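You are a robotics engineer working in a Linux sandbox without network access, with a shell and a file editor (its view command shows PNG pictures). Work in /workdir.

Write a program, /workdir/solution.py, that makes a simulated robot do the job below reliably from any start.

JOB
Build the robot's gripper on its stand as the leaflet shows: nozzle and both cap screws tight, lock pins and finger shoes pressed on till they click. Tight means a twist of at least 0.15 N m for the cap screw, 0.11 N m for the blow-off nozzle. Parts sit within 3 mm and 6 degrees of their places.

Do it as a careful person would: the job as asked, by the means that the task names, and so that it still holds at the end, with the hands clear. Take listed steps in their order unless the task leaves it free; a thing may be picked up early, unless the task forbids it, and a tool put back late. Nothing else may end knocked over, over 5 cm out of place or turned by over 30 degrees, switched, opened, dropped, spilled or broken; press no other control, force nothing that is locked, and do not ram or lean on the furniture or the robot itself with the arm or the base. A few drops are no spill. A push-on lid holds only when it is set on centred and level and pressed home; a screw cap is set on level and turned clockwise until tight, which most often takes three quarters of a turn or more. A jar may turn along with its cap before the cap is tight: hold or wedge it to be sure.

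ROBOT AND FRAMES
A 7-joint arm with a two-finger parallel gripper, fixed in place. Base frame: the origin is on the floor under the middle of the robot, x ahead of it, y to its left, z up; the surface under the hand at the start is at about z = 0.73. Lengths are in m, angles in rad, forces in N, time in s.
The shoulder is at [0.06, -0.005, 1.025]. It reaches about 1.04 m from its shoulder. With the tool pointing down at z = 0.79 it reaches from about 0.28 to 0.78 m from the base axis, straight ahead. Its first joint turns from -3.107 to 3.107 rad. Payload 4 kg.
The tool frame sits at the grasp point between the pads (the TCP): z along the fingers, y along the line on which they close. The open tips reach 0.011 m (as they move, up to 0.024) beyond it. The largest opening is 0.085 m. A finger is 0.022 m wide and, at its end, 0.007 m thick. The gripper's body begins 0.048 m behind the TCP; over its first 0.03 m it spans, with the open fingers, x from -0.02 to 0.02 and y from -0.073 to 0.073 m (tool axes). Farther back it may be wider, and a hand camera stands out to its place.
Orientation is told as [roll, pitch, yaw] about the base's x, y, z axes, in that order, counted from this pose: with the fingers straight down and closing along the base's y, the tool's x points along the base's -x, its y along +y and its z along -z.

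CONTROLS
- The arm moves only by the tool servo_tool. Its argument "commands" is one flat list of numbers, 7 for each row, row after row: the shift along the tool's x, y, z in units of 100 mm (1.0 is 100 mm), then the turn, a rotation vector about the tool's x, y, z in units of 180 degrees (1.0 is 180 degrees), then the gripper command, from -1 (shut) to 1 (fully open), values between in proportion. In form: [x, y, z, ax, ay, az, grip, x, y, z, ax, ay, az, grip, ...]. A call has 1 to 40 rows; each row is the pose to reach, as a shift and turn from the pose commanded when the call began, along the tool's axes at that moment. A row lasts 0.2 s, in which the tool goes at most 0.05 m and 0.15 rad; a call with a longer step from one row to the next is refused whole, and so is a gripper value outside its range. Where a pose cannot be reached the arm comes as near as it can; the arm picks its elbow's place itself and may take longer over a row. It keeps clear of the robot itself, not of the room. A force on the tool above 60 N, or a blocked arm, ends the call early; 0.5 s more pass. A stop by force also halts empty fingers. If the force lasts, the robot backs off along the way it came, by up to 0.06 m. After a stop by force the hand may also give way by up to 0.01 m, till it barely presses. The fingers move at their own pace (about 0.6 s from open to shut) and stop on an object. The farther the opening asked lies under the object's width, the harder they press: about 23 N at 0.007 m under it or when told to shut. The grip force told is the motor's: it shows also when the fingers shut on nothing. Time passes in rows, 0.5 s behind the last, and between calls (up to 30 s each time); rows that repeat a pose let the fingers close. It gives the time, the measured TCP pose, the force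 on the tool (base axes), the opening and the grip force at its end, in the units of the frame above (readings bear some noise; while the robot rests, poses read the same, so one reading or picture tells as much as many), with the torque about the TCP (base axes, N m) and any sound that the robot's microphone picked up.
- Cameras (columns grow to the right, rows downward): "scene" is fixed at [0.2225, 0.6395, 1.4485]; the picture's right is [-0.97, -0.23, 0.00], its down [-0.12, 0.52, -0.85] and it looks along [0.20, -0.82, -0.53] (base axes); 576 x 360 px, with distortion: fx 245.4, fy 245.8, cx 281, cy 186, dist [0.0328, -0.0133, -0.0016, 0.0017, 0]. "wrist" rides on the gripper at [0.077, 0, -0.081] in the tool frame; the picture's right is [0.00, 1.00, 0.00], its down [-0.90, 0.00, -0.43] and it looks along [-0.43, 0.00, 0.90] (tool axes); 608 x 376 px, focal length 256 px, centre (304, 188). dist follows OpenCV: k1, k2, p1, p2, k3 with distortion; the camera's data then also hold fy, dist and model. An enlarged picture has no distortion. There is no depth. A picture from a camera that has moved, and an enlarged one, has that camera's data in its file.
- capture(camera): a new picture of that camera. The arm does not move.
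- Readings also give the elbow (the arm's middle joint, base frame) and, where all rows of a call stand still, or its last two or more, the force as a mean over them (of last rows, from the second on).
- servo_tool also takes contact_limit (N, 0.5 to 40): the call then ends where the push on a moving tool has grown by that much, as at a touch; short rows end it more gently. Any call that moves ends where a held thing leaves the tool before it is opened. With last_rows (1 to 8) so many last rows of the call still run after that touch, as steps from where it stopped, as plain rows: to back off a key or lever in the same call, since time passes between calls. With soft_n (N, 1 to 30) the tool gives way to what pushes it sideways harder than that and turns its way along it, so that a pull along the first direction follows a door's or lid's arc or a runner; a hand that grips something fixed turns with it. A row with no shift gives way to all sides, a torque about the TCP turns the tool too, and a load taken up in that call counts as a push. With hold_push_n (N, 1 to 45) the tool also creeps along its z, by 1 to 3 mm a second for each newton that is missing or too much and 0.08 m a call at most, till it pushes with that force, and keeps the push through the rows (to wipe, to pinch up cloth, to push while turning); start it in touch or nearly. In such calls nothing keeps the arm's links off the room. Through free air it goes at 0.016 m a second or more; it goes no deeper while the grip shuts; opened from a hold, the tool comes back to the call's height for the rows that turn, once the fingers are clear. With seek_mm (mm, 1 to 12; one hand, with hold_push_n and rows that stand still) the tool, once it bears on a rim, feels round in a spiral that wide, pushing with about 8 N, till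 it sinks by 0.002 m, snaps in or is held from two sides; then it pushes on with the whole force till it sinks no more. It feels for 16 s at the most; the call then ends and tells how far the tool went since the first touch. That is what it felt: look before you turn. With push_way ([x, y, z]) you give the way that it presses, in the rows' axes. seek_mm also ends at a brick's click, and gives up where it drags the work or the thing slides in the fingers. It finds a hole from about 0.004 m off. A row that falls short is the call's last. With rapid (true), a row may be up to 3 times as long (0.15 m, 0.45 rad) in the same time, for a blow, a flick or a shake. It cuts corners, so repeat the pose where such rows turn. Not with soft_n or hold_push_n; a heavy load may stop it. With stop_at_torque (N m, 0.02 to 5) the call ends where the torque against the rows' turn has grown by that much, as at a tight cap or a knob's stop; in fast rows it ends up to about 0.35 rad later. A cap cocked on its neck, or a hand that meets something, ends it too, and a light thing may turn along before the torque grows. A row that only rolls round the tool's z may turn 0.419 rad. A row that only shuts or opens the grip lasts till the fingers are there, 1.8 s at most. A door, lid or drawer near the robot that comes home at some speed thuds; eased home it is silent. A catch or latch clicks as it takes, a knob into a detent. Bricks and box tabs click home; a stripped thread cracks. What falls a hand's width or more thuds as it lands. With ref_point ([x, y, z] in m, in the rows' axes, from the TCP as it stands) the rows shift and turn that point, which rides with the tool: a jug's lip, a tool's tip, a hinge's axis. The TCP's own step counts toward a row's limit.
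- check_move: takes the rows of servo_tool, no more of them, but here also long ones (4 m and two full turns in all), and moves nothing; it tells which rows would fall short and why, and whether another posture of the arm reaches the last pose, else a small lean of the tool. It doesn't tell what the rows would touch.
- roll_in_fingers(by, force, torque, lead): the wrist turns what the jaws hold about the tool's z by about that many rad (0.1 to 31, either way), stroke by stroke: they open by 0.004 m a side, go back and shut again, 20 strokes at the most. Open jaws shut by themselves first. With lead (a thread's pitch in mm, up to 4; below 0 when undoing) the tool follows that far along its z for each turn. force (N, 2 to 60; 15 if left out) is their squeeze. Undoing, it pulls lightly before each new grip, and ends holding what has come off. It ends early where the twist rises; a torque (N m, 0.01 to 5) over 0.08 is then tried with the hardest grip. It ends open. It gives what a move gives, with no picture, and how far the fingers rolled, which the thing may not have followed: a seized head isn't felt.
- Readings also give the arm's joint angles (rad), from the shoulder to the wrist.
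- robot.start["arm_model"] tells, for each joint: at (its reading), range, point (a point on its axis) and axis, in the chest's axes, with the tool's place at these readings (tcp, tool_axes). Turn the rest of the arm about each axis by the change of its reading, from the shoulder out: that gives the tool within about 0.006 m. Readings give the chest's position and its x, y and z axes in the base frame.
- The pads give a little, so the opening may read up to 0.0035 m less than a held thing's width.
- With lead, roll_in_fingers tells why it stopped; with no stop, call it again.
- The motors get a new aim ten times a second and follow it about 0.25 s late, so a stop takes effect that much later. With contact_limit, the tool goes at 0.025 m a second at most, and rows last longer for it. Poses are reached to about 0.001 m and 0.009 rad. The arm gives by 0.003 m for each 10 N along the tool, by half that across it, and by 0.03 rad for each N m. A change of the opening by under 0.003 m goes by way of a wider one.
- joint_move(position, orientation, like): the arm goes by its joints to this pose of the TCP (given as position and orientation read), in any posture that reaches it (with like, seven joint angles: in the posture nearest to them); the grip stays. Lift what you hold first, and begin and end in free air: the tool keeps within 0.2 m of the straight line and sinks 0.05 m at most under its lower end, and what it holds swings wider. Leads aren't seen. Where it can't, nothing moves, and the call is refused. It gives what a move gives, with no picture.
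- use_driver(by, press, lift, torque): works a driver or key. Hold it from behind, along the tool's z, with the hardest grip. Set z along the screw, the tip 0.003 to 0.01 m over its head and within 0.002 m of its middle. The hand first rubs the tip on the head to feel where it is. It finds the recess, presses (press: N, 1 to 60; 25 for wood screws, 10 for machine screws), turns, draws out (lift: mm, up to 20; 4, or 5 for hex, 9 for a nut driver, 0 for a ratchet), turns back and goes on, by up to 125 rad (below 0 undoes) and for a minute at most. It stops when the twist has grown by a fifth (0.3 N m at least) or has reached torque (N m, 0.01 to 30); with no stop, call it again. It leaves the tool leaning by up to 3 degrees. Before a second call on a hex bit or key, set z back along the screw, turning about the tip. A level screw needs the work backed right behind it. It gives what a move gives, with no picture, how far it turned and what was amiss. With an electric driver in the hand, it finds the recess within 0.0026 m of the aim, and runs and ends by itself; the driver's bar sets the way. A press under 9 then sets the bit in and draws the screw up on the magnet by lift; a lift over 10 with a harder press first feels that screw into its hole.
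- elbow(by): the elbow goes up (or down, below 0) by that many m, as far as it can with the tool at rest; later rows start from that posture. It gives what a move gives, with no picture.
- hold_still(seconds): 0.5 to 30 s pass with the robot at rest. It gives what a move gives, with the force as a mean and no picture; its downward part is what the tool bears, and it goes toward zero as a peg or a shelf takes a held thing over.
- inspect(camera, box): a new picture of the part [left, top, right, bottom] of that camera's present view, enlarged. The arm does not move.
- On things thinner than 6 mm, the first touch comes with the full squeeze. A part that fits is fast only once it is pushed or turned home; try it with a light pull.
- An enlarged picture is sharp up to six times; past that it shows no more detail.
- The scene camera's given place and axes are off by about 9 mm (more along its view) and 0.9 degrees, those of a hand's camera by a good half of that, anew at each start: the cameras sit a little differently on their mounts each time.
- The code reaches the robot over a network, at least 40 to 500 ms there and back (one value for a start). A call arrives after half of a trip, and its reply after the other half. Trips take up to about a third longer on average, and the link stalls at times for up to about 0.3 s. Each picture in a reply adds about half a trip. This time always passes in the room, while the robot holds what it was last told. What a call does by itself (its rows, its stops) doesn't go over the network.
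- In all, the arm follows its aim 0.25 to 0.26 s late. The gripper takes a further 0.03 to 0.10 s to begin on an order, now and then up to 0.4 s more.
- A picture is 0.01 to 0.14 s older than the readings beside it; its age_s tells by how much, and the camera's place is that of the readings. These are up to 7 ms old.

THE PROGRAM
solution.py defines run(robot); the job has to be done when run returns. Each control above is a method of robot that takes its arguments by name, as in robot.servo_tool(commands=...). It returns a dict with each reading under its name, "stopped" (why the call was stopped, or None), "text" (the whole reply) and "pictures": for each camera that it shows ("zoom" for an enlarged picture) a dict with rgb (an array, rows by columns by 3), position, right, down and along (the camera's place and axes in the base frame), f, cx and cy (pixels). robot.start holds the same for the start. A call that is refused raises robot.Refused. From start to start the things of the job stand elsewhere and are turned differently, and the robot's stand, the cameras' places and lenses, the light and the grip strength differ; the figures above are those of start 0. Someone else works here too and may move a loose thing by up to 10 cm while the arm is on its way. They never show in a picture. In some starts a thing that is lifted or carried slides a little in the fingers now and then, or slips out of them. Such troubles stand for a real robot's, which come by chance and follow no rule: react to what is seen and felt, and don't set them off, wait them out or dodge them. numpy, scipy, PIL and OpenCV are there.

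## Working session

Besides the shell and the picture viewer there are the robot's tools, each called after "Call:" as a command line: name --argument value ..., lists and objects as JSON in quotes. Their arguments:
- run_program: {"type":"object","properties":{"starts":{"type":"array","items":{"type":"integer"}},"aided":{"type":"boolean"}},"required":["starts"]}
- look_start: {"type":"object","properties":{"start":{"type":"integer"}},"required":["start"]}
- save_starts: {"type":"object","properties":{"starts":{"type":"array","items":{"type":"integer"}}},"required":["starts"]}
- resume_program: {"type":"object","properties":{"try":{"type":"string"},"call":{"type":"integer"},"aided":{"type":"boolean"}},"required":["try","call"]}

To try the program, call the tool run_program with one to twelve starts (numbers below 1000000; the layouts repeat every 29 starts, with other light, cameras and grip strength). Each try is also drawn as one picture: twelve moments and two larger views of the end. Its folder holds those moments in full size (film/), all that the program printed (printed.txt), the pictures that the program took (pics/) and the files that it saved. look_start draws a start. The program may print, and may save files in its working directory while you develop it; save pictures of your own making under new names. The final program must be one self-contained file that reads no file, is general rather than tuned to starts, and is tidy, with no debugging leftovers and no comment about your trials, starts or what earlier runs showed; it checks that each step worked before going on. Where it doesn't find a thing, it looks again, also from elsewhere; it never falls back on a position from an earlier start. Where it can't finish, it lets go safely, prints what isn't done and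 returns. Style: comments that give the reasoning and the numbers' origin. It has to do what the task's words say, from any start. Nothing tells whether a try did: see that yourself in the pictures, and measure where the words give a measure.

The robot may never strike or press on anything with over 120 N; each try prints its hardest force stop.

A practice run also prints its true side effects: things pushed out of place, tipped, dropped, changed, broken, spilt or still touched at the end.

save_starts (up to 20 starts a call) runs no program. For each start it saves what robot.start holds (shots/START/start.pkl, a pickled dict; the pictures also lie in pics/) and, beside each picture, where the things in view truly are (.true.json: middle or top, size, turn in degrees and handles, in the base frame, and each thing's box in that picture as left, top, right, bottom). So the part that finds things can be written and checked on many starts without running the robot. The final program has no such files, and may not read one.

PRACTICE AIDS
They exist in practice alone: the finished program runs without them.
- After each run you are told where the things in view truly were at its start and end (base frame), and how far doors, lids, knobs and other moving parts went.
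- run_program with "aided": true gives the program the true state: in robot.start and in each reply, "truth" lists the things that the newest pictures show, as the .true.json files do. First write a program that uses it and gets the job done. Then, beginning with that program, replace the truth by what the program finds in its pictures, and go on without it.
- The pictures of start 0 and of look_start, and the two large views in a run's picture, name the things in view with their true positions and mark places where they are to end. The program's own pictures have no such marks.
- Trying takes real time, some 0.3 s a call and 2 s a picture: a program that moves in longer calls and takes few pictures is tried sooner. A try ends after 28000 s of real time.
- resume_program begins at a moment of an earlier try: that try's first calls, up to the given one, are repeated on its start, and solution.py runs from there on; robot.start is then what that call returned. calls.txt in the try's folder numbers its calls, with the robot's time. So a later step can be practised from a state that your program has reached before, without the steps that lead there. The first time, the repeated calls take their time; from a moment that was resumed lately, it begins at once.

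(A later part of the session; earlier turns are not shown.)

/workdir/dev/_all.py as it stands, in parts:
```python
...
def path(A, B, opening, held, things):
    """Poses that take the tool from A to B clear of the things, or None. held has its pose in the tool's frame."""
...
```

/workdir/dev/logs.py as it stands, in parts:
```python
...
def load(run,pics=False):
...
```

```bash
cd /workdir; cat src/d_vision.py
```

```text
# ---------------------------------------------------------------- seeing

# A colour is (a, b, light): the logs of red / green, blue / green and the brightness. Pictures are
# first scaled till the bench mat has its usual RGB, which cancels the camera's cast and exposure.
# Then grey has a = b = 0 and the mat has light = 0.
MAT_RGB = np.array([92, 112, 91], np.float32)
# Per material: two ends of the line of its hues, its range of light and its usual light.
LOOKS = np.array([
    (-0.21, -0.23, -0.15, -0.15, -0.9, 0.2, 0.0),     # MAT
    (-0.09, -0.03, -0.03, 0.02, -0.6, 0.2, -0.1),     # SLATE
    (0.03, -0.16, 0.02, -0.05, -0.3, 0.9, 0.5),       # CREAM
    (0.03, -0.14, 0.00, 0.00, -0.9, 0.9, 0.5),        # PAPER
    (-0.04, -0.03, 0.02, 0.05, -4.0, -0.3, -0.8),     # BLACK
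    (-0.03, -0.03, 0.02, 0.02, 0.3, 2.0, 0.6),        # BRIGHT
    (-0.17, -0.17, 0.00, 0.02, -1.6, 0.6, -0.5),      # MIRROR
    (-0.17, -0.17, 0.00, 0.02, -1.6, 0.3, -0.45),     # DIM
    (-0.17, -0.17, 0.00, 0.02, -4.0, 0.0, -0.9),      # HOLE
    (-0.19, 0.20, -0.60, 0.55, -1.2, 0.4, 0.0),       # BLUE
    (0.25, -0.09, 1.25, -0.22, -1.2, 0.4, 0.0),       # RED
    (0.30, -0.27, 0.72, -0.90, -0.9, 0.5, 0.0),       # ORANGE
    (0.08, -0.40, 0.18, -1.50, -0.9, 0.7, 0.0),       # YELLOW
    (0.10, -0.30, 0.33, -1.30, -0.9, 0.7, 0.0),       # BRASS
    (-0.42, -0.34, -1.10, -0.64, -1.0, 0.4, 0.0)])    # GREEN


def misfit(colours, material):
    """From 0 (looks like the material) to 1 (not at all); material may differ pixel by pixel."""
    look = LOOKS[material]
    start, line = look[..., :2], look[..., 2:4] - look[..., :2]
    hue, light = colours[..., :2], colours[..., 2]
    along = np.clip(((hue - start) * line).sum(-1) / (line ** 2).sum(-1), 0, 1)
    nearest = start + along[..., None] * line
    leeway = 0.05 + 0.14 * np.linalg.norm(nearest, axis=-1) + 0.12 * np.maximum(-light - 0.5, 0)
    off = ((hue - nearest) ** 2).sum(-1) / leeway ** 2
    off += ((light - np.clip(light, look[..., 4], look[..., 5])) / 0.22) ** 2
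    floor = np.where((material >= MIRROR) & (material <= HOLE), 0.25, 0.0)      # these fit too much
    return floor + (1 - floor) * (1 - np.exp(-off))


def tones(colours):
    """Colours with the saturation squashed, so that a thing's lit and shaded sides read alike."""
    hue = colours[..., :2]
    return np.concatenate([hue / np.sqrt((hue ** 2).sum(-1, keepdims=True) + 0.09), 0.7 * colours[..., 2:]], -1)


def contrasts():
    """For each two materials the step in tones to be expected between them; zero where none is sure."""
    usual = tones(np.c_[(LOOKS[:, :2] + LOOKS[:, 2:4]) / 2, LOOKS[:, 6]])
    table = np.zeros((HAND + 1, HAND + 1, 3))
    for a, b in itertools.permutations(range(len(LOOKS)), 2):
        step = usual[a] - usual[b]
        if HOLE in (a, b):
            step = step * (0, 0, 1) * (not {a, b} & {MAT, BLACK, MIRROR, DIM})
        elif max(a, b) >= BLUE:
            step = step * (1, 1, BLACK in (a, b))
        elif MIRROR in (a, b):
            step = step * (BRIGHT in (a, b))
        elif DIM in (a, b):
            step = step * (0, 0, 1) * (not {a, b} & {SLATE, BLACK})
        table[a, b] = step * (np.linalg.norm(step) > 0.25)
    return table


CONTRAST = contrasts()


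class Camera:
    """What all wrist pictures share: the errors of the mount and of the height, and the colour of the mat."""

    MOUNT = frame((0, 1, 0), (-0.4303, 0, 0.9027), (76.9, 0, -81.5))

    def __init__(self, rgb):
        self.error, self.rise = np.eye(4), 0.0
        pixels = rgb[::4, ::4].reshape(-1, 3).astype(np.float32)
        green = (pixels[:, 1] > 1.07 * pixels[:, 0]) & (pixels[:, 1] > 1.11 * pixels[:, 2])
        self.gain = MAT_RGB / np.median(pixels[green if green.any() else ~green], axis=0)


class View:
    """One picture of the wrist camera."""

    def __init__(self, picture, camera, opening):
        self.rgb, self.f, self.camera = picture["rgb"], picture["f"], camera
        self.centre = np.array([picture["cx"], picture["cy"]]) - 0.5
        self.size = np.array(self.rgb.shape[1::-1])
        self.given = frame(picture["right"], picture["along"], np.array(picture["position"]) * 1000)
        self.hand = Thing(hand_shape(round(opening), round(opening)), shift(z=camera.rise) @ self.given @ inv(camera.MOUNT))
        self.exposure = 0.0
        sample = self.colour_of(self.rgb[::6, ::6])
        mat = np.linalg.norm(sample[..., :2] - self.colour_of(MAT_RGB / camera.gain)[:2], axis=-1) < 0.05
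        if mat.mean() > 0.25:
            self.exposure = float(np.clip(np.percentile(sample[mat, 2], 60), -0.3, 0.3))

    @property
    def pose(self):
        return shift(z=self.camera.rise) @ self.given @ self.camera.error

    def colour_of(self, rgb):
        scaled = np.minimum(rgb * self.camera.gain, 255 * self.camera.gain.min())       # burnt-out white stays white
        red, green, blue = np.moveaxis(np.log(scaled + 8), -1, 0)                       # 8 calms the grain in black
        light = (red + green + blue) / 3 - np.log(MAT_RGB + 8).mean() - self.exposure
        return np.stack([red - green, blue - green, light], -1)

    def colours(self, pixels, blur=1):
        rgb = cv2.blur(self.rgb, (blur, blur)) if blur > 1 else self.rgb
        return self.colour_of(cv2.remap(rgb, pixels.astype(np.float32), None, cv2.INTER_LINEAR,
                                        borderMode=cv2.BORDER_REPLICATE))

    def pixels(self, points):
        local = carry(inv(self.pose), points)
        return self.centre + self.f * local[..., :2] / np.maximum(local[..., 2:], 1.0)

    def rays(self, pixels):
        flat = (np.asarray(pixels, float) - self.centre) / self.f
        return unit(np.concatenate([flat, np.ones_like(flat[..., :1])], -1)) @ self.pose[:3, :3].T

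    def within(self, pixels, margin=0.0):
        return ((pixels >= margin) & (pixels <= self.size - 1 - margin)).all(-1)

    def grain(self, point):
        """The size of a pixel at the point."""
        return max(carry(inv(self.pose), point)[2], 1.0) / self.f

    def shows(self, thing):
        """Whether a good part of the thing is in the picture."""
        return bool(self.within(self.pixels(thing.middle), -0.3 * thing.shape.radius / self.grain(thing.middle)))


class Outline:
    """The edges of a thing that should be seen in a view, and the search for them."""

    def __init__(self, thing, view, others):
        self.thing, self.view, self.grain = thing, view, view.grain(thing.middle)
        eye, scene = view.pose[:3, 3], [thing, view.hand, *others]
        flanks = thing.shape.flanks(carry(inv(thing.pose), eye))
        points, ways = (np.vstack(pair) for pair in zip(thing.shape.edges, flanks))
        world = carry(thing.pose, points)
        pixels, far = view.pixels(world), np.linalg.norm(world - eye, axis=1)
        along = view.pixels(carry(thing.pose, points + ways)) - pixels
        keep = view.within(pixels, 3) & (np.linalg.norm(along, axis=1) * self.grain > 0.15)
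        keep[keep] = cast(scene, eye, unit(world[keep] - eye))[0] > far[keep] - 0.4
        points, pixels, far, normals = points[keep], pixels[keep], far[keep], unit(along[keep])[:, ::-1] * (1, -1)
        aside = normals * max(1.5, 0.7 / self.grain)
        length, material, owner = (x.reshape(2, -1) for x in
                                   cast(scene, eye, view.rays(np.vstack([pixels + aside, pixels - aside]))))
        steps = CONTRAST[material[0], material[1]]
        keep = steps.any(1) & (owner == 0).any(0) & ((owner == 0) | (length > far - 3)).all(0)
        self.points, self.normals, self.steps = points[keep], normals[keep], steps[keep]
        self.pair = (material.min(0) * HAND + material.max(0))[keep]
        self.outward = np.sign(material[0] - material[1])[keep]

    def search(self, reach):
        """How far (mm) along its normal each edge is found, and how strong it is (1: as expected)."""
        stride = max(1.0, reach / self.grain / 8)
        offsets = np.arange(-2 - (n := max(2, round(reach / self.grain / stride))), n + 3) * stride
        pixels = self.view.pixels(carry(self.thing.pose, self.points))
        profile = tones(self.view.colours(pixels[:, None] + self.normals[:, None] * offsets[:, None]))
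        signal = (profile * self.steps[:, None]).sum(2) / (self.steps ** 2).sum(1)[:, None]
        rise = (signal[:, 4:] + 2 * signal[:, 3:-1] - 2 * signal[:, 1:-3] - signal[:, :-4]) / 3
        offsets, each = offsets[2:-2], np.arange(len(rise))
        peaks = np.where((rise[:, 1:-1] >= rise[:, 2:]) & (rise[:, 1:-1] >= rise[:, :-2]), rise[:, 1:-1], 0)
        best = 1 + (np.minimum(peaks, 0.8) * np.exp(-(offsets[1:-1] / offsets[-1]) ** 2)).argmax(1)
        before, top, after = (rise[each, best + k] for k in (-1, 0, 1))
        fine = np.clip((after - before) / np.maximum(2 * (2 * top - after - before), 1e-6), -0.5, 0.5)
        return (offsets[best] + fine * stride) * self.grain, peaks[each, best - 1]

    def agreement(self):
        """The share of the edges that is found where it should be."""
        leeway = max(0.6, 1.2 * self.grain)
        offset, strength = self.search(2 * leeway)
        return float(np.mean(np.clip(strength / 0.35, 0, 1) * np.exp(-0.5 * (offset / leeway) ** 2)))


def fit(thing, views, others, reach, leeway=(20, 20, 0.2, 0.002, 0.002, 1), axes=np.eye(3), calibrate=False):
    """Moves the thing till its edges lie on those in the views; returns the share that does.

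    reach (mm) is how far off it may be. leeway tells how freely it shifts along and turns about
    the axes; the default is that of a thing at rest on a known surface. With calibrate, the error
    of the camera's mount is found as well.
    """
    spread = np.r_[leeway, (6, 6, 6, 0.012, 0.012, 0.012) if calibrate else ()]
    moved, outlines = np.zeros(len(spread)), []
    for round_, reach in enumerate(np.geomspace(max(reach, 1.0), 0.8, 3 + int(2 * np.log(max(reach, 1.0))))):
        if round_ % 2 == 0:
            outlines = [o for o in (Outline(thing, v, others) for v in views if v.shows(thing)) if len(o.points) > 5]
        if not outlines:
            return 0.0
        # Blur and bevels move all edges between two materials alike; each such pair gets its own unknown.
        pairs = np.unique(np.concatenate([o.pair for o in outlines]))
        rows, errors, weights, scales = [], [], [], []
        for o in outlines:
            offset, strength = o.search(reach)
            world, C = carry(thing.pose, o.points), o.view.pose
            local = carry(inv(C), world)
            normal = np.c_[o.normals, -(o.normals * local[:, :2]).sum(1) / local[:, 2]]
            normal *= o.view.f * o.grain / local[:, 2:]
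            way = normal @ C[:3, :3].T
            mount = [-normal, np.cross(normal, local)] if calibrate else []
            rows.append(np.hstack([way @ axes, np.cross(world - thing.middle, way) @ axes, *mount,
                                   (o.pair[:, None] == pairs) * o.outward[:, None]]))
            errors.append(offset)
            sigma = max(0.15, 0.6 * o.grain)
            weights.append(np.clip(strength / 0.5, 0, 1) ** 2 * min(1, 30 / len(offset)) / sigma ** 2)
            scales.append(np.full(len(offset), max(reach / 3, sigma)))
        J, error, weight, scale = np.vstack(rows), *map(np.concatenate, (errors, weights, scales))
        prior = np.r_[spread, np.full(len(pairs), 0.25)] ** -2
        step = np.zeros(J.shape[1])
        for widen in (3, 1.5, 1, 1):
            w = weight / (1 + ((error - J @ step) / scale / widen) ** 2) ** 2
            step = np.linalg.solve(J.T @ (J * w[:, None]) + np.diag(prior),
                                   J.T @ (w * error) - prior * np.r_[moved, np.zeros(len(pairs))])
        moved += step[:len(moved)]
        middle = thing.middle
        thing.pose = shift(*middle + axes @ step[:3]) @ turn(*axes @ step[3:6]) @ shift(*-middle) @ thing.pose
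        if calibrate:
            camera = views[0].camera
            camera.error = camera.error @ shift(*step[6:9]) @ turn(*step[9:12])
    return float(np.average([o.agreement() for o in outlines], weights=[len(o.points) for o in outlines]))


class Patch:
    """A coarse cut-out of a view round a point, to try how well a shape would explain it."""

    def __init__(self, view, point, shape, others, span=0.0):
        self.eye, self.shape = view.pose[:3, 3], shape
        grain = max(shape.radius / 16, view.grain(point))
        self.half, self.slack = int(shape.radius / grain) + 3, int(span / grain)
        steps = np.arange(-self.half - self.slack, self.half + self.slack + 1) * grain
        across = frame(view.pose[:3, 0], point - self.eye, point)
        points = carry(across, np.dstack([*np.meshgrid(steps, steps), np.zeros((len(steps),) * 2)]))
        self.rays, pixels = unit(points - self.eye), view.pixels(points)
        colours = view.colours(pixels, int(grain / view.grain(point)) | 1)
        self.length, material, _ = (x.reshape(pixels.shape[:2]) for x in
                                    cast([view.hand, *others], self.eye, self.rays.reshape(-1, 3)))
        self.seen = view.within(pixels) & (material != HAND)
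        self.unexplained = misfit(colours, np.where(self.seen, material, MAT)) * self.seen
        materials = {*shape.solids[:, 7].astype(int), *shape.marks[:, 4].astype(int)}
        materials = materials - {STEEL} | {BRIGHT, MIRROR, DIM} if STEEL in materials else materials
        self.gains = {m: np.maximum(self.unexplained - misfit(colours, m), 0 if m in (MIRROR, DIM) else -1) * self.seen
                      for m in materials}

    def match(self, pose):
        """The pose shifted level to where it explains most, and how much that is (1: all of the shape)."""
        thing, size = Thing(self.shape, pose), 2 * self.half + 1
        window = np.s_[self.slack:self.slack + size, self.slack:self.slack + size]
        length, material, _ = (x.reshape(size, size) for x in cast([thing], self.eye, self.rays[window].reshape(-1, 3)))
        inside = np.isfinite(length) & ((length < self.length[window]) | (self.slack > 0))
        # What is left unexplained right beside the shape speaks against it.
        border = cv2.dilate(inside.astype(np.uint8), np.ones((5, 5), np.uint8)) > inside
        layers = [(gain, inside & (material == m)) for m, gain in self.gains.items()]
        score = sum(cv2.matchTemplate(image.astype(np.float32), mask.astype(np.float32), cv2.TM_CCORR)
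                    for image, mask in layers + [(-0.4 * self.unexplained, border)])
        row, column = np.unravel_index(score.argmax(), score.shape)
        ray = self.rays[row + self.half, column + self.half]
        middle = self.eye + ray * (thing.middle[2] - self.eye[2]) / ray[2]
        telling = inside & self.seen[window] & (material != MIRROR) & (material != DIM)
        return shift(*middle - thing.middle) @ pose, score.max(), int(telling.sum())


def explains(thing, views, others):
    """How much better the views are understood with the thing than without: 1 is as much as can be."""
    gain = area = 0.0
    for view in views:
        _, score, pixels = Patch(view, thing.middle, thing.shape, others).match(thing.pose)
        gain, area = gain + score, area + pixels
    return gain / max(area, 20)


def belief(thing, views, others, reach, **options):
    """Fits the thing and tells how surely it is there, by its edges and by its colours."""
    edges = fit(thing, views, others, reach, **options)
    return edges * float(np.clip(explains(thing, [v for v in views if v.shows(thing)], others) / 0.4, 0, 1))


def blobs(view, material, things, smallest, largest):
    """Rays to the middles of the stains of a material that the things do not account for."""
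    rgb = cv2.resize(view.rgb, None, fx=0.5, fy=0.5, interpolation=cv2.INTER_AREA)
    colours = view.colour_of(rgb)
    wrong = misfit(colours, material)
    rows, columns = np.nonzero(wrong < 0.5)
    expected = cast([view.hand, *things], view.pose[:3, 3], view.rays(2 * np.c_[columns, rows] + 0.5))[1]
    better = misfit(colours[rows, columns], np.minimum(expected, GREEN)) - wrong[rows, columns] > 0.35
    mask = np.zeros(wrong.shape, np.uint8)
    mask[rows, columns] = better & (expected != HAND) & (expected != PAPER)
    mask = cv2.morphologyEx(mask, cv2.MORPH_OPEN, np.ones((2, 2), np.uint8))
    _, _, stats, centres = cv2.connectedComponentsWithStats(cv2.dilate(mask, np.ones((3, 3), np.uint8)))
    found = []
    for (left, top, width, height, area), centre in zip(stats[1:], centres[1:]):
        ray = view.rays(2 * centre + 0.5)
        if ray[2] < -0.4:
            area = area * (2 * view.grain(view.pose[:3, 3] + ray * (BENCH - view.pose[2, 3]) / ray[2])) ** 2
            cut = min(left, top) == 0 or left + width == mask.shape[1] or top + height == mask.shape[0]
            if smallest < area < largest:
                found.append((ray, area, cut))
    return found


SURE, LIKELY = 0.5, 0.2         # beliefs: true finds mostly score over 0.6, look-alikes under 0.3
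LYING, UPSIDE_DOWN = turn(y=PI / 2), turn(x=PI)
# Per shape: the material that gives it away, the middle and area of that material's stain, and
# the ways in which it can lie besides standing.
SIGNS = {
    STAND: (BRIGHT, (0, 0, 40), 5000, []),
    TRAY: (CREAM, (0, 0, 28), 28000, []),
    HOLDER: (CREAM, (0, 0, 30), 2400, []),
    KEY: (GREEN, (0, 0, 116), 1500, []),
    PLATE: (BLUE, (16, 0, 10), 10000, []),
    BODY: (BLACK, (0, -10, 35), 2500, [turn(x=-PI / 2)]),
    FINGER: (BRIGHT, (0, 0, 20), 600, [turn(x=PI / 2), turn(x=-PI / 2), turn(y=-PI / 2), turn(y=2.1)]),
    NOZZLE: (BRASS, (0, 0, 45), 600, [LYING]),
    SHOE: (ORANGE, (0, 0, 10), 450, [LYING, turn(x=PI / 2)]),
    SENSOR: (YELLOW, (0, 0, 32), 250, [turn(y=1.62), UPSIDE_DOWN]),
    PIN: (RED, (0, 0, 27), 270, [LYING, UPSIDE_DOWN]),
    SCREW: (BLACK, (0, 0, 20), 150, [turn(y=1.39), UPSIDE_DOWN]),
    DOWEL: (BRIGHT, (0, 0, 25), 100, [LYING])}


def at_rest(shape, rest):
    """The pose of the shape, turned like this, on a surface at height 0."""
    return shift(z=-carry(rest, shape.skin)[:, 2].min()) @ rest


def supported(thing, things):
    """The pose of a loose thing shifted up or down till it rests on the bench, on a flat top or in a hole of the tray."""
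    skin, floor = thing.skin(), BENCH
    for below in (t for t in things if t.shape in (STAND, TRAY, PLATE, HOLDER)):
        length = cast([below], thing.middle + 10 * UP, -UP[None])[0][0]
        floor = max(floor, thing.middle[2] + 10 - length)
        if below.shape is TRAY and thing.shape.name in TRAY_HOLES and thing.upright:
            holes, radius, depth = TRAY_HOLES[thing.shape.name]
            if np.linalg.norm(carry(inv(below.pose), thing.middle)[:2] - holes, axis=1).min() < radius:
                return shift(z=BENCH + 28 - depth - skin[:, 2].min()) @ thing.pose
    return shift(z=floor - skin[:, 2].min()) @ thing.pose


def guesses(shape, view, ray, things):
    """Poses that would put a stain of the shape on this ray, the likeliest first."""
    _, stain, _, rests = SIGNS[shape]
    eye, starts = view.pose[:3, 3], []
    for rest in [at_rest(shape, rest) for rest in (np.eye(4), *rests)]:
        lowered, heights = eye - carry(rest, stain)[2] * UP, [BENCH]
        for floor in (t for t in things if t.shape in (STAND, TRAY, PLATE, HOLDER)):
            length = cast([floor], lowered, ray[None])[0][0]
            heights += [lowered[2] + ray[2] * length] if np.isfinite(length) else []
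            if floor.shape is TRAY and shape.name in TRAY_HOLES and rest[2, 2] > 0.9:
                if floor.distance(eye + ray[None] * (BENCH + 28 - lowered[2]) / ray[2])[0] < 25:
                    heights.append(BENCH + 28 - TRAY_HOLES[shape.name][2])
        starts += [shift(z=height) @ rest for height in heights]
    ranked = []
    for start in starts:
        point = eye + ray * (carry(start, shape.middle)[2] - eye[2]) / ray[2]
        patch = Patch(view, point, shape, things, span=max(8, 0.6 * shape.radius))
        yaws = [0] if shape.spins and abs(start[2, 2]) > 0.9 else np.arange(0, 2 * PI, PI / 12)
        poses = [turn(z=yaw) @ start for yaw in yaws]
        matches = [patch.match(shift(*point - carry(pose, shape.middle)) @ pose)[:2] for pose in poses]
        ranked += sorted(matches, key=lambda match: -match[1])[:2 if rests else 4]
    best = max(score for _, score in ranked)
    ranked.sort(key=lambda match: -match[1] * (1.5 if match[0][2, 2] > 0.9 else 1))
    return [pose for pose, score in ranked[:6] if score > 0.45 * best > 0]


def best_views(thing, views, count=4):
    return sorted((v for v in views if v.within(v.pixels(thing.middle), 8)), key=lambda v: v.grain(thing.middle))[:count]


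def search(shape, views, things, wanted, allowed=lambda point: True):
    """Likely things of this shape that the views show besides the known ones, the surest first."""
    material, _, area, _ = SIGNS[shape]
    seeds = [(cut, -min(size, area) * ray[2] ** 2, view, ray) for view in views
             for ray, size, cut in blobs(view, material, things, area / 5, area * 5)]
    found, tried = [], []
    for _, _, view, ray in sorted(seeds, key=lambda seed: seed[:2]):
        sure = [thing for thing in found if thing.belief > SURE]
        if len(sure) >= wanted or len(tried) >= 24:
            break
        eye = view.pose[:3, 3]
        spot = eye + ray * (BENCH + shape.middle[2] - eye[2]) / ray[2]
        if (not allowed(spot) or sum(np.linalg.norm(spot - old) < shape.radius for old in tried) > 1
                or any(np.linalg.norm(np.cross(t.middle - eye, ray)) < 0.8 * shape.radius for t in sure)):
            continue
        tried.append(spot)
        for pose in guesses(shape, view, ray, things + sure):
            thing = Thing(shape, pose)
            thing.belief = belief(thing, best_views(thing, views), things + sure, 3 + shape.radius / 8,
                                  leeway=(20, 20, 4, 0.002, 0.002, 1)) * (1.0 if thing.upright else 0.75)
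            rivals = [f for f in found if np.linalg.norm(f.middle - thing.middle) < 0.9 * shape.radius]
            if thing.belief > max([LIKELY] + [rival.belief for rival in rivals]):
                found = [f for f in found if f not in rivals] + [thing]
    return sorted(found, key=lambda f: -f.belief)


def find_leaflet(views, stand, things):
    """The leaflet, which leans back by 27 degrees somewhere behind the stand; views[0] is a wide one."""
    leaflet = Thing(LEAFLET, stand.pose @ shift(y=200) @ turn(x=-0.468))
    for span in (200, 60):
        patch, middle = Patch(views[0], leaflet.middle, LEAFLET, things, span), leaflet.middle
        leaflet.pose = max((patch.match(shift(*middle) @ turn(z=yaw) @ shift(*-middle) @ leaflet.pose)
                            for yaw in np.linspace(-1, 1, 9) * span / 500), key=lambda match: match[1])[0]
    leaflet.belief = fit(leaflet, views, things, 25, leeway=(40, 40, 0.2, 0.002, 0.002, 1))
    return leaflet
```

```bash
cd /workdir; cat dev/t_job.py dev/o.py dev/tr.sh dev/record.py dev/build.py dev/logs.py; ls runs; ls runs/020_start3
```

```text
# ---- development only: trace of the job
import time, pickle, traceback, os
TS_ = {'plate': (15.5, 0, 7), 'body': (0, -10.5, 26), 'finger': (0, 0, 28), 'pin': (0, 0, 17.5), 'sensor': (0, 0, 21.5), 'dowel': (0, 0, 13),
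       'screw': (0, 0, 13), 'nozzle': (0, 0, 41.5), 'shoe': (0, 0, 9.5), 'key': (0, 0, 62)}
SHAPES_ = {v.name: v for v in list(globals().values()) if isinstance(v, Shape)}
OPT = {}
class Pk(pickle.Pickler):
    def persistent_id(s, o):
        if isinstance(o, Shape): return o.name
        if isinstance(o, (View, Recorder)): return '-'
        if isinstance(o, type) and o in (Thing, Camera, Arm): return '*' + o.__name__
class Un(pickle.Unpickler):
    def persistent_load(s, n): return REC if n == '-' else globals()[n[1:]] if n[0] == '*' else SHAPES_[n]
def log(*a):
    TR.write(f"[{REC.n} {REC.t:.0f}s cpu{time.process_time():.0f}] " + ' '.join(str(np.round(x, 1)) if isinstance(x, (float, np.ndarray, np.floating)) else str(x) for x in a) + '\n'); TR.flush()
def vs_truth(t):
    k = t.shape.name.split()[-1]; c = [x for x in REC.truth if x['name'].split()[-1] == k]
    if k not in TS_ or not c: return ''
    m = carry(t.pose, TS_[k]); x = min(c, key=lambda x: np.linalg.norm(np.array(x['centre']) * 1000 - m))
    dy = (np.degrees(heading(t.pose)) - x['yaw'] + 90) % 180 - 90
    return f"err {np.round(m - np.array(x['centre']) * 1000, 1)} " + ('' if t.shape.spins else f"dyaw {dy:.1f} ") + f"tilt {np.degrees(angle_between(t.pose[:3, 2], UP)):.0f}/{x['tilt']}"
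def where(t): return carry(inv(JOB.stand.pose), t.middle).round(0) if hasattr(JOB, 'stand') else t.middle.round(0)
def wrap(owner, name, after, before=None):
    f = owner[name] if isinstance(owner, dict) else getattr(owner, name)
    def g(*a, **k):
        if before: before(*a, **k)
        r = f(*a, **k)
        if after: after(r, *a, **k)
        return r
    if isinstance(owner, dict): owner[name] = g
    else: setattr(owner, name, g)
def hops_text(h):
    return 'NONE' if not h else '>'.join(f"{np.degrees(angle_between(-a.choice(g)[1][:3, 2], UP)):.0f}/{np.degrees(angle_between(-b.choice(g)[1][:3, 2], UP)):.0f} w{a.grips.width[g]} o{a.choice(g)[2]}/{b.choice(g)[2]} c{a.cost[:, g].min():.1f}/{b.cost[:, g].min():.1f} at{(carry(inv(a.grips.poses[g]), a.grips.centre) - (0, 0, tip_reach(a.grips.width[g])))[::2].round()}" for a, g, b in h)
def run(robot):
    global REC, TR, JOB
    REC, TR = Recorder(robot), open('trace.txt', 'w')
    np.set_printoptions(suppress=True)
    wrap(Eyes, 'measure', lambda r, s, t, *a, **k: log(' measure', t.shape.name, where(t), f'b{t.belief:.2f}', vs_truth(t)))
    wrap(Eyes, 'discover', lambda r, s, sh, *a: log(' discover', sh.name, *[f'{where(t)} b{t.belief:.2f}' for t in r]))
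    wrap(globals(), 'find_leaflet', lambda r, *a: log(' leaflet', where(r), f'b{r.belief:.2f}', 'cam', JOB.camera.error[:3, 3], 'bias', JOB.arm.bias))
    wrap(globals(), 'plan', lambda r, *a: log(' plan', hops_text(r)))
    wrap(globals(), 'rescue', lambda r, *a: log(' rescue', hops_text(r)))
    wrap(globals(), 'path', lambda r, *a: r is None and log(' path NONE'))
    wrap(Hands, 'pick', lambda r, s, *a: log(' pick', r, 'width', s.arm.width))
    wrap(Hands, 'check_hold', lambda r, s: log(' hold', (s.held.pose - s.h0)[:3, 3], f'{np.degrees(gap(s.held.pose, s.h0)[1]):.1f}deg', vs_truth(Thing(s.held.shape, s.arm.pose @ s.held.pose))) if s.held else 0, lambda s: setattr(s, 'h0', s.held.pose))
    wrap(Hands, 'lower', lambda r, s, st, g, *a, **k: log(' lowered', (s.arm.pose @ s.held.pose - st.choice(g)[0])[:3, 3], 'F', s.arm.force))
    wrap(Arm, 'press', lambda r, s, w, f, *a, **k: log(' press', f, r, 'z', (s.pose @ JOB.held.pose)[2, 3] - 730 if JOB.held else s.pose[2, 3] - 730, 'F', s.force))
    wrap(Hands, 'free_hand', None, lambda s: log('!! TROUBLE', traceback.format_exc().split('\n')[-2]))
    if OPT.get('loose'):
        Job.tighten_screws = Job.tighten_nozzle = Job.put_back = lambda s: None
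    REC.log = log
    JOB = job = Job(REC) if not OPT.get('state') else Job.__new__(Job)
    first = 0
    if OPT.get('state'):
        first, job.__dict__ = Un(open(OPT['state'], 'rb')).load(); job.lens = job.lens or dict(rgb=np.zeros((376, 608, 3)), f=256.5, cx=304, cy=188)
    def keep(k):
        d = dict(job.__dict__); d.pop('work'); d['lens'] = dict(job.lens, rgb=np.zeros((376, 608, 0)))
        Pk(open(f'state{k:02d}_{REC.n}.pkl', 'wb')).dump((k, d))
    steps = job.work()
    def traced(k, what, action):
        def go():
            try:
                if hasattr(job, 'stand') and not job.held: keep(k)
            except Exception as e: log('keep failed', e)
            log('==', k, what); action()
        return what, go
    job.work = lambda: [traced(k, *s) for k, s in enumerate(steps) if first <= k <= OPT.get('last', 99)]
    try:
        job.build()
    except Exception:
        log(traceback.format_exc()); print(traceback.format_exc()[-400:])
    log('end'); print(f'{REC.n} calls, cpu {time.process_time():.0f}')
OPT.update()
#!/bin/bash
# usage: tr.sh run [from-pattern]
grep -v '^  \|discover' /workdir/runs/$1/trace.txt | sed -n "/${2:-== 1 }/,\$p" | sed 's/ cpu[0-9]*//; s/  */ /g; s/servo_tool //; s/stopped: //; s/; the commanded pose.*//; s/the force on the tool changed by as much as was asked/touch/; s/the tool went since the first touch/went/; s/stopped in row/row/; s/{.by.: 60[^}]*} //; s/{.contact_limit.: \([0-9]*\)}/cl\1/; s/{.hold_push_n.: 10, .seek_mm.: 4}/seek/' | cut -c1-${3:-230}


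# ---- development only: log every call for offline replay
KNOWN_ = {'', 'chest axes', 'position', 'mean force', 'chest position', 'contact_force', 'gripper_width', 'joint angles', "joints allow a turn about the tool's z of", 'grip_force', 'elbow', 'orientation', 'time', 'wrist_torque'}
class Recorder:
    def __init__(s, robot):
        import pickle
        s.p = pickle; s.r = robot; s.start = robot.start; s.Refused = robot.Refused; s.f = open('log.pkl', 'wb'); s.n = 0; s.t = 0; s.truth = []; s.log = None
        s.note('start', {}, robot.start)
    def note(s, name, kw, r):
        q = dict(r); q['pictures'] = {c: {k: v for k, v in p.items() if k != 'rgb'} for c, p in r.get('pictures', {}).items()}
        s.p.dump((name, kw, q), s.f); s.f.flush(); s.last = r; s.t = r.get('time', s.t)
        if q['pictures']: s.truth = r.get('truth', [])
        odd = [l for l in r.get('text', '').split('\n') if name not in ('inspect', 'capture') and l.split(':')[0] not in KNOWN_]
        if s.log and name != 'elbow' and (odd or 'refused' in r or name in ('use_driver', 'roll_in_fingers') or 'seek_mm' in kw):
            s.log('   .', name, {k: v for k, v in kw.items() if k not in ('commands', 'push_way')}, '|', ' | '.join(odd), r.get('refused', ''))
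    def __getattr__(s, name):
        def call(**kw):
            s.n += 1
            try: r = getattr(s.r, name)(**kw)
            except s.Refused as e:
                s.note(name, kw, {'refused': str(e)}); raise
            s.note(name, kw, r); return r
        return call
"""usage: build.py [extra files]; no extras -> final program"""
import sys,glob
ex=sys.argv[1:]
out=''.join(open(f).read() for f in sorted(glob.glob('/workdir/src/*.py')))
if ex: out+=open('/workdir/dev/record.py').read()+''.join(open(f).read() for f in ex)
open('/workdir/solution.py','w').write(out.rstrip()+'\n')
import pickle,glob,numpy as np
from PIL import Image
def load(run,pics=False):
    out=[]; f=open(f'/workdir/runs/{run}/log.pkl','rb')
    while True:
        try: out.append(pickle.load(f))
        except Exception: break
    if pics:
        F={c:sorted(glob.glob(f'/workdir/runs/{run}/pics/*_{c}.png')) for c in ('scene','wrist','zoom')}
        for i,(n,kw,r) in enumerate(out):
            for c,p in r.get('pictures',{}).items():
                p['file']=F[c].pop(0)
                if pics is True: p['rgb']=np.array(Image.open(p['file']).convert('RGB'))
    return out
002_start1
004_start0
005_start0
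006_start0
007_start0
008_start0
009_start0
010_start0
011_start1
012_start1
013_start1
014_start13
014_start21
014_start28
014_start9
015_start13
015_start20
015_start21
015_start9
016_start20
016_start21
016_start22
016_start23
016_start24
016_start25
016_start27
016_start28
016_start6
016_start7
016_start8
016_start9
017_start1
017_start18
017_start3
018_start1
018_start3
019_start1
019_start3
020_start0
020_start10
020_start21
020_start3
020_start6
calls.txt
film
film.png
log.pkl
pics
printed.txt
solution.py
state01_69.pkl
state02_69.pkl
state03_97.pkl
state04_121.pkl
state05_146.pkl
state06_173.pkl
state07_201.pkl
state08_232.pkl
state08_331.pkl
state10_424.pkl
state11_447.pkl
state12_461.pkl
state13_487.pkl
state14_512.pkl
state15_537.pkl
state16_564.pkl
state17_590.pkl
state18_618.pkl
state19_646.pkl
trace.txt
```

```bash
cd /workdir; grep -n -i "driver" -A0 runs/011*/calls.txt runs/012*/calls.txt runs/013*/calls.txt | cut -c1-250 | head -20; for s in 3 0 6 10 21; do echo == $s; grep -n -i "use_driver" runs/020_start$s/trace.txt | cut -c1-330 | head -14; done
```

```text
runs/012_start1/calls.txt:128:128 258.5 s use_driver
--
runs/012_start1/calls.txt:130:130 259.5 s use_driver
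--
runs/012_start1/calls.txt:132:132 260.4 s use_driver
--
runs/013_start1/calls.txt:128:128 258.2 s use_driver
--
runs/013_start1/calls.txt:130:130 259.1 s use_driver
--
runs/013_start1/calls.txt:132:132 260.1 s use_driver
--
runs/013_start1/calls.txt:212:212 560.5 s use_driver
--
runs/013_start1/calls.txt:214:214 619.4 s use_driver
--
runs/013_start1/calls.txt:216:216 673.8 s use_driver
== 3
88:[271 618s cpu60]    . use_driver {'by': 60, 'press': 10, 'lift': 5, 'torque': 0.25} | turned: 0.0 | stopped: the bit has found no recess 
89:[273 686s cpu60]    . use_driver {'by': 60, 'press': 10, 'lift': 5, 'torque': 0.25} | turned: 0.0 | stopped: the bit has found no recess 
90:[275 753s cpu60]    . use_driver {'by': 60, 'press': 10, 'lift': 5, 'torque': 0.25} | turned: 0.0 | stopped: the bit has found no recess 
91:[277 809s cpu60]    . use_driver {'by': 60, 'press': 10, 'lift': 5, 'torque': 0.25} | turned: 4.73 
92:[280 884s cpu60]    . use_driver {'by': 60, 'press': 10, 'lift': 5, 'torque': 0.25} | turned: 4.904 
93:[282 956s cpu60]    . use_driver {'by': 60, 'press': 10, 'lift': 5, 'torque': 0.25} | turned: 4.73 
94:[284 1025s cpu60]    . use_driver {'by': 60, 'press': 10, 'lift': 5, 'torque': 0.25} | turned: 0.0 | stopped: the bit has found no recess 
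95:[288 1072s cpu60]    . use_driver {'by': 60, 'press': 10, 'lift': 5, 'torque': 0.25} | turned: 0.07 | stopped: the twist has grown 
97:[297 1157s cpu61]    . use_driver {'by': 60, 'press': 10, 'lift': 5, 'torque': 0.25} | turned: 5.096 
101:[301 1210s cpu61]    . use_driver {'by': 60, 'press': 10, 'lift': 5, 'torque': 0.25} | turned: 6.126 
105:[305 1282s cpu61]    . use_driver {'by': 60, 'press': 10, 'lift': 5, 'torque': 0.25} | turned: 9.669 
109:[309 1350s cpu61]    . use_driver {'by': 60, 'press': 10, 'lift': 5, 'torque': 0.25} | turned: 0.0 | stopped: the bit has found no recess 
110:[311 1417s cpu61]    . use_driver {'by': 60, 'press': 10, 'lift': 5, 'torque': 0.25} | turned: 0.0 | stopped: the bit has found no recess 
111:[313 1484s cpu61]    . use_driver {'by': 60, 'press': 10, 'lift': 5, 'torque': 0.25} | turned: 0.0 | stopped: the bit has found no recess 
== 0
== 6
== 10
== 21
127:[386 870s cpu104]    . use_driver {'by': 60, 'press': 10, 'lift': 5, 'torque': 0.25} | turned: 3.683 | stopped: the bit has found no recess 
128:[388 934s cpu104]    . use_driver {'by': 60, 'press': 10, 'lift': 5, 'torque': 0.25} | turned: 10.367 
129:[391 1006s cpu105]    . use_driver {'by': 60, 'press': 10, 'lift': 5, 'torque': 0.25} | turned: 5.428 
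133:[395 1056s cpu105]    . use_driver {'by': 60, 'press': 10, 'lift': 5, 'torque': 0.25} | turned: 2.112 | stopped: the bit has found no recess 
134:[397 1124s cpu105]    . use_driver {'by': 60, 'press': 10, 'lift': 5, 'torque': 0.25} | turned: 0.0 | stopped: the bit has found no recess 
135:[399 1141s cpu105]    . use_driver {'by': 60, 'press': 10, 'lift': 5, 'torque': 0.25} | turned: 0.087 | stopped: the twist has grown 
137:[406 1216s cpu105]    . use_driver {'by': 60, 'press': 10, 'lift': 5, 'torque': 0.25} | turned: 0.0 | stopped: the bit has found no recess 
138:[408 1284s cpu106]    . use_driver {'by': 60, 'press': 10, 'lift': 5, 'torque': 0.25} | turned: 2.286 | stopped: the bit has found no recess 
139:[412 1318s cpu106]    . use_driver {'by': 60, 'press': 10, 'lift': 5, 'torque': 0.25} | turned: 0.0 | stopped: the bit has found no recess 
141:[414 1350s cpu106]    . use_driver {'by': 60, 'press': 10, 'lift': 5, 'torque': 0.25} | turned: 3.316 | stopped: the bit has found no recess 
142:[418 1417s cpu106]    . use_driver {'by': 60, 'press': 10, 'lift': 5, 'torque': 0.25} | turned: 6.475 
144:[420 1489s cpu106]    . use_driver {'by': 60, 'press': 10, 'lift': 5, 'torque': 0.25} | turned: 5.253 
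146:[422 1555s cpu106]    . use_driver {'by': 60, 'press': 10, 'lift': 5, 'torque': 0.25} | turned: 0.0 | stopped: the bit has found no recess 
148:[424 1568s cpu106]    . use_driver {'by': 60, 'press': 10, 'lift': 5, 'torque': 0.25} | turned: 2.025 | stopped: the twist has grown 
```

```bash
cd /workdir; cat > dev/u1.py <<'E'
import sys; sys.path.insert(0,'dev')
from logs import *
np.set_printoptions(suppress=True,precision=2,linewidth=200)
run=sys.argv[1]; L=load(run)
a,b=int(sys.argv[2]),int(sys.argv[3])
for i,(n,kw,r) in enumerate(L):
    if a<=i<=b:
        if 'position' not in r: print(i,n,kw); continue
        t=[l for l in r['text'].split('\n') if l.startswith(('turned','stopped','joints allow','heard'))]
        print(i,n,{k:v for k,v in kw.items() if k not in('commands','push_way','camera','box')},f"t{r['time']:.0f}",np.array(r['position'])*1000,np.degrees(r['orientation']).round(1),'q',np.array(r['joint angles']),'F',r.get('contact_force'),'w',r.get('gripper_width'),[x[:70] for x in t])
        for x in r.get('truth',[]):
            if x['name'].split()[-1] in ('key','screw'): print('      ',x['name'],np.array(x['centre'])*1000,x['yaw'],x['tilt'])
E
python3 dev/u1.py 013_start1 205 218; echo; python3 dev/u1.py 020_start3 266 290
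```

```text
266 servo_tool {} t548 [557.9 163.  872. ] [  0.    0.1 135.4] q [ 0.58  0.69  0.44  1.5  -0.33  1.02 -0.83] F [0.3, 0.5, 0.8] w 0.0182 ["joints allow a turn about the tool's z of: [2.793, -4.887]"]
       cap screw [ 615. -121.  794.] 121.0 0
       cap screw [615.  11. 794.] 172.0 0
       t-handle hex key [558. 163. 809.] -45.0 0
267 servo_tool {'contact_limit': 20} t550 [558.4 163.9 892.7] [  0.    0.1 135.4] q [ 0.58  0.67  0.45  1.47 -0.31  1.07 -0.84] F [1.1, -0.1, -0.8] w 0.0182 ["joints allow a turn about the tool's z of: [2.793, -4.887]"]
       cap screw [ 615. -121.  794.] 121.0 0
       cap screw [615.  11. 794.] 172.0 0
       t-handle hex key [558. 164. 830.] -45.0 0
268 servo_tool {} t553 [616.4  10.8 956.8] [  0.3   0.2 179.9] q [ 0.18  0.66  0.31  1.23 -0.19  1.28  0.12] F [0.2, 0.4, -0.9] w 0.0182 ["joints allow a turn about the tool's z of: [3.665, -3.665]"]
       cap screw [ 615. -121.  794.] 121.0 0
       cap screw [615.  11. 794.] 172.0 0
       t-handle hex key [617.  10. 894.] 0.0 1
269 inspect {'camera': 'wrist', 'box': [258, 149, 337, 336]}
270 servo_tool {'contact_limit': 5} t556 [616.7  10.1 937.9] [  0.1   0.6 179.9] q [ 0.18  0.67  0.3   1.27 -0.2   1.22  0.12] F [0.3, -0.2, 0.4] w 0.0182 ["joints allow a turn about the tool's z of: [3.665, -3.665]"]
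       cap screw [ 615. -121.  794.] 121.0 0
       cap screw [615.  11. 794.] 172.0 0
       t-handle hex key [617.  10. 875.] 0.0 1
271 use_driver {'by': 60, 'press': 10, 'lift': 5, 'torque': 0.25} t618 [614.9   8.3 932.2] [ -0.1  -0.4 -54.9] q [-0.52  1.05 -1.37  1.24  1.02  1.57  1.51] F [-0.4, -0.2, 0.6] w 0.0182 ['turned: 0.0', 'stopped: the bit has found no recess']
       cap screw [ 615. -121.  794.] 121.0 0
       cap screw [615.  11. 794.] 60.0 0
       t-handle hex key [615.   8. 869.] 125.0 1
272 servo_tool {'contact_limit': 5} t623 [617.   10.5 935.3] [  -0.1    0.5 -179.9] q [-0.43  0.86 -0.96  1.24  0.69  1.36 -0.48] F [0.8, -0.7, -0.2] w 0.0182 ["joints allow a turn about the tool's z of: [3.665, -3.84]"]
       cap screw [ 615. -121.  794.] 121.0 0
       cap screw [615.  11. 794.] 60.0 0
       t-handle hex key [617.  11. 872.] 0.0 0
273 use_driver {'by': 60, 'press': 10, 'lift': 5, 'torque': 0.25} t686 [619.    9.9 931.5] [ -0.5   0.1 -43.5] q [-0.5   1.08 -1.4   1.21  1.06  1.61  1.71] F [0.5, 1.0, 0.1] w 0.0182 ['turned: 0.0', 'stopped: the bit has found no recess']
       cap screw [ 614. -121.  794.] 121.0 0
       cap screw [615.  11. 794.] -43.0 0
       t-handle hex key [618.  10. 869.] 136.0 1
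274 servo_tool {'contact_limit': 5} t690 [616.4  10.6 934.4] [  -0.2    0.4 -179.9] q [-0.44  0.87 -0.99  1.24  0.71  1.37 -0.49] F [-0.7, -0.1, 0.0] w 0.0182 ["joints allow a turn about the tool's z of: [3.665, -3.84]"]
       cap screw [ 614. -121.  794.] 121.0 0
       cap screw [615.  11. 794.] -44.0 0
       t-handle hex key [617.  11. 871.] 0.0 0
275 use_driver {'by': 60, 'press': 10, 'lift': 5, 'torque': 0.25} t753 [616.6  11.7 931.5] [ -0.2   0.  -65. ] q [-0.51  1.09 -1.43  1.23  1.07  1.61  1.32] F [0.2, -0.2, -0.6] w 0.0182 ['turned: 0.0', 'stopped: the bit has found no recess']
       cap screw [ 614. -121.  794.] 121.0 0
       cap screw [615.  11. 793.] -179.0 0
       t-handle hex key [616.  12. 869.] 115.0 0
276 servo_tool {'contact_limit': 5} t757 [616.9  10.5 931.9] [  -0.3    0.3 -179.6] q [-0.47  0.92 -1.08  1.24  0.79  1.41 -0.54] F [-0.7, -0.2, 0.1] w 0.0182 ["joints allow a turn about the tool's z of: [3.665, -3.84]"]
       cap screw [ 614. -121.  794.] 121.0 0
       cap screw [615.  11. 793.] 179.0 0
       t-handle hex key [617.  11. 869.] 0.0 0
277 use_driver {'by': 60, 'press': 10, 'lift': 5, 'torque': 0.25} t809 [613.9  13.4 930.4] [-1.2  0.4  5.7] q [ 0.08  0.67  0.09  1.27 -0.04  1.21 -3.04] F [0.3, -0.2, -1.1] w 0.0182 ['turned: 4.73']
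       cap screw [ 614. -121.  794.] 121.0 0
       cap screw [615.  11. 792.] 124.0 0
       t-handle hex key [614.  12. 868.] -174.0 1
278 servo_tool {'contact_limit': 5} t815 [616.5  11.1 929.6] [  -0.3    0.7 -179.5] q [-0.26  0.73 -0.53  1.27  0.36  1.22 -0.26] F [-0.7, -0.2, -0.3] w 0.0182 ["joints allow a turn about the tool's z of: [3.665, -3.665]"]
       cap screw [ 614. -121.  794.] 121.0 0
       cap screw [615.  11. 792.] 125.0 0
       t-handle hex key [617.  11. 867.] 1.0 1
279 servo_tool {'contact_limit': 5} t816 [616.2  10.5 929.6] [   0.     0.2 -180. ] q [-0.25  0.73 -0.52  1.26  0.36  1.24 -0.27] F [-0.7, 0.5, -0.8] w 0.0182 ["joints allow a turn about the tool's z of: [3.665, -3.84]"]
       cap screw [ 614. -121.  794.] 121.0 0
       cap screw [615.  11. 792.] 125.0 0
       t-handle hex key [616.  11. 867.] 0.0 0
280 use_driver {'by': 60, 'press': 10, 'lift': 5, 'torque': 0.25} t884 [613.7  11.5 928.2] [-0.2  0.   0.7] q [ 0.15  0.67  0.23  1.28 -0.15  1.2  -3.04] F [0.1, -0.3, -0.7] w 0.0182 ['turned: 4.904']
       cap screw [ 614. -121.  794.] 121.0 0
       cap screw [615.  11. 790.] -123.0 0
       t-handle hex key [614.  11. 866.] -179.0 0
281 servo_tool {'contact_limit': 5} t890 [616.6  11.4 927.2] [ -0.1   0.5 180. ] q [-0.2   0.71 -0.4   1.27  0.28  1.21 -0.22] F [-0.5, 0.4, -0.8] w 0.0182 ["joints allow a turn about the tool's z of: [3.665, -3.665]"]
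       cap screw [ 614. -121.  794.] 121.0 0
       cap screw [615.  11. 790.] -123.0 0
       t-handle hex key [617.  12. 865.] 0.0 0
282 use_driver {'by': 60, 'press': 10, 'lift': 5, 'torque': 0.25} t956 [613.3  10.3 926.3] [0.3 0.1 3.1] q [ 0.09  0.67  0.14  1.28 -0.1   1.19 -3.03] F [0.2, 0.1, -0.5] w 0.0182 ['turned: 4.73']
       cap screw [ 614. -121.  794.] 121.0 0
       cap screw [615.  11. 788.] -179.0 0
       t-handle hex key [613.  10. 864.] -177.0 0
283 servo_tool {'contact_limit': 5} t962 [616.8  10.8 926.1] [   0.1    0.6 -179.9] q [-0.23  0.72 -0.47  1.27  0.33  1.21 -0.25] F [0.9, -0.3, -0.2] w 0.0182 ["joints allow a turn about the tool's z of: [3.665, -3.665]"]
       cap screw [ 614. -121.  794.] 121.0 0
       cap screw [615.  11. 788.] -179.0 0
       t-handle hex key [617.  11. 864.] 0.0 0
284 use_driver {'by': 60, 'press': 10, 'lift': 5, 'torque': 0.25} t1025 [619.   11.8 925.3] [  0.1  -0.2 -43.3] q [-0.5   1.03 -1.3   1.24  0.98  1.52  1.74] F [0.4, -0.6, -0.3] w 0.0182 ['turned: 0.0', 'stopped: the bit has found no recess']
       cap screw [ 614. -121.  794.] 121.0 0
       cap screw [615.  11. 788.] 44.0 0
       t-handle hex key [619.  12. 863.] 137.0 1
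285 servo_tool {'contact_limit': 5} t1030 [617.5  10.5 925.2] [ -0.3   0.8 180. ] q [-0.39  0.82 -0.83  1.27  0.6   1.29 -0.43] F [0.3, -0.7, 3.7] w 0.0182 ["joints allow a turn about the tool's z of: [3.665, -3.84]"]
       cap screw [ 614. -121.  794.] 121.0 0
       cap screw [615.  11. 788.] -9.0 0
       t-handle hex key [618.  11. 863.] 0.0 1
286 servo_tool {'contact_limit': 5} t1031 [617.7  10.7 925.2] [ -0.2   0.7 179.9] q [-0.39  0.82 -0.83  1.26  0.6   1.29 -0.43] F [1.2, 0.0, 5.9] w 0.0182 ["joints allow a turn about the tool's z of: [3.665, -3.84]"]
       cap screw [ 614. -121.  794.] 121.0 0
       cap screw [615.  11. 788.] -9.0 0
       t-handle hex key [618.  11. 863.] 0.0 0
287 servo_tool {'contact_limit': 5} t1032 [617.1  10.9 925.2] [  -0.1    0.8 -179.9] q [-0.39  0.82 -0.83  1.27  0.6   1.29 -0.43] F [2.0, -0.5, 8.1] w 0.0182 ["joints allow a turn about the tool's z of: [3.665, -3.84]"]
       cap screw [ 614. -121.  794.] 121.0 0
       cap screw [615.  11. 788.] -9.0 0
       t-handle hex key [618.  11. 863.] 0.0 0
288 use_driver {'by': 60, 'press': 10, 'lift': 5, 'torque': 0.25} t1072 [613.7  10.8 919.5] [ -0.5   0.9 153.4] q [-0.5   0.97 -1.19  1.29  0.89  1.42 -1.08] F [0.7, -1.2, -0.1] w 0.0182 ['turned: 0.07', 'stopped: the twist has grown']
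       cap screw [ 614. -121.  794.] 121.0 0
       cap screw [615.  11. 787.] 158.0 0
       t-handle hex key [615.  11. 857.] -26.0 0
289 servo_tool {} t1074 [612.5  11.4 939. ] [ -0.5   0.9 153.4] q [-0.5   0.94 -1.19  1.26  0.87  1.45 -1.06] F [-0.1, -0.9, -0.3] w 0.0182 ["joints allow a turn about the tool's z of: [3.142, -4.363]"]
       cap screw [ 614. -121.  794.] 121.0 0
       cap screw [615.  11. 787.] 158.0 0
       t-handle hex key [613.  11. 877.] -26.0 0
290 servo_tool {} t1078 [ 616.  -122.4  957.3] [  0.    0.3 179.8] q [-0.71  1.02 -1.32  1.14  0.97  1.6  -0.37] F [-0.9, 0.3, -0.8] w 0.0182 ["joints allow a turn about the tool's z of: [3.665, -3.491]"]
       cap screw [ 614. -121.  794.] 121.0 0
       cap screw [615.  11. 787.] 158.0 0
       t-handle hex key [ 616. -123.  895.] 0.0 0Traceback (most recent call last):
  File "/workdir/dev/u1.py", line 4, in <module>
    run=sys.argv[1]; L=load(run)
                       ~~~~^^^^^
  File "/workdir/dev/logs.py", line 4, in load
    out=[]; f=open(f'/workdir/runs/{run}/log.pkl','rb')
              ~~~~^^^^^^^^^^^^^^^^^^^^^^^^^^^^^^^^^^^^^
FileNotFoundError: [Errno 2] No such file or directory: '/workdir/runs/013_start1/log.pkl'
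```

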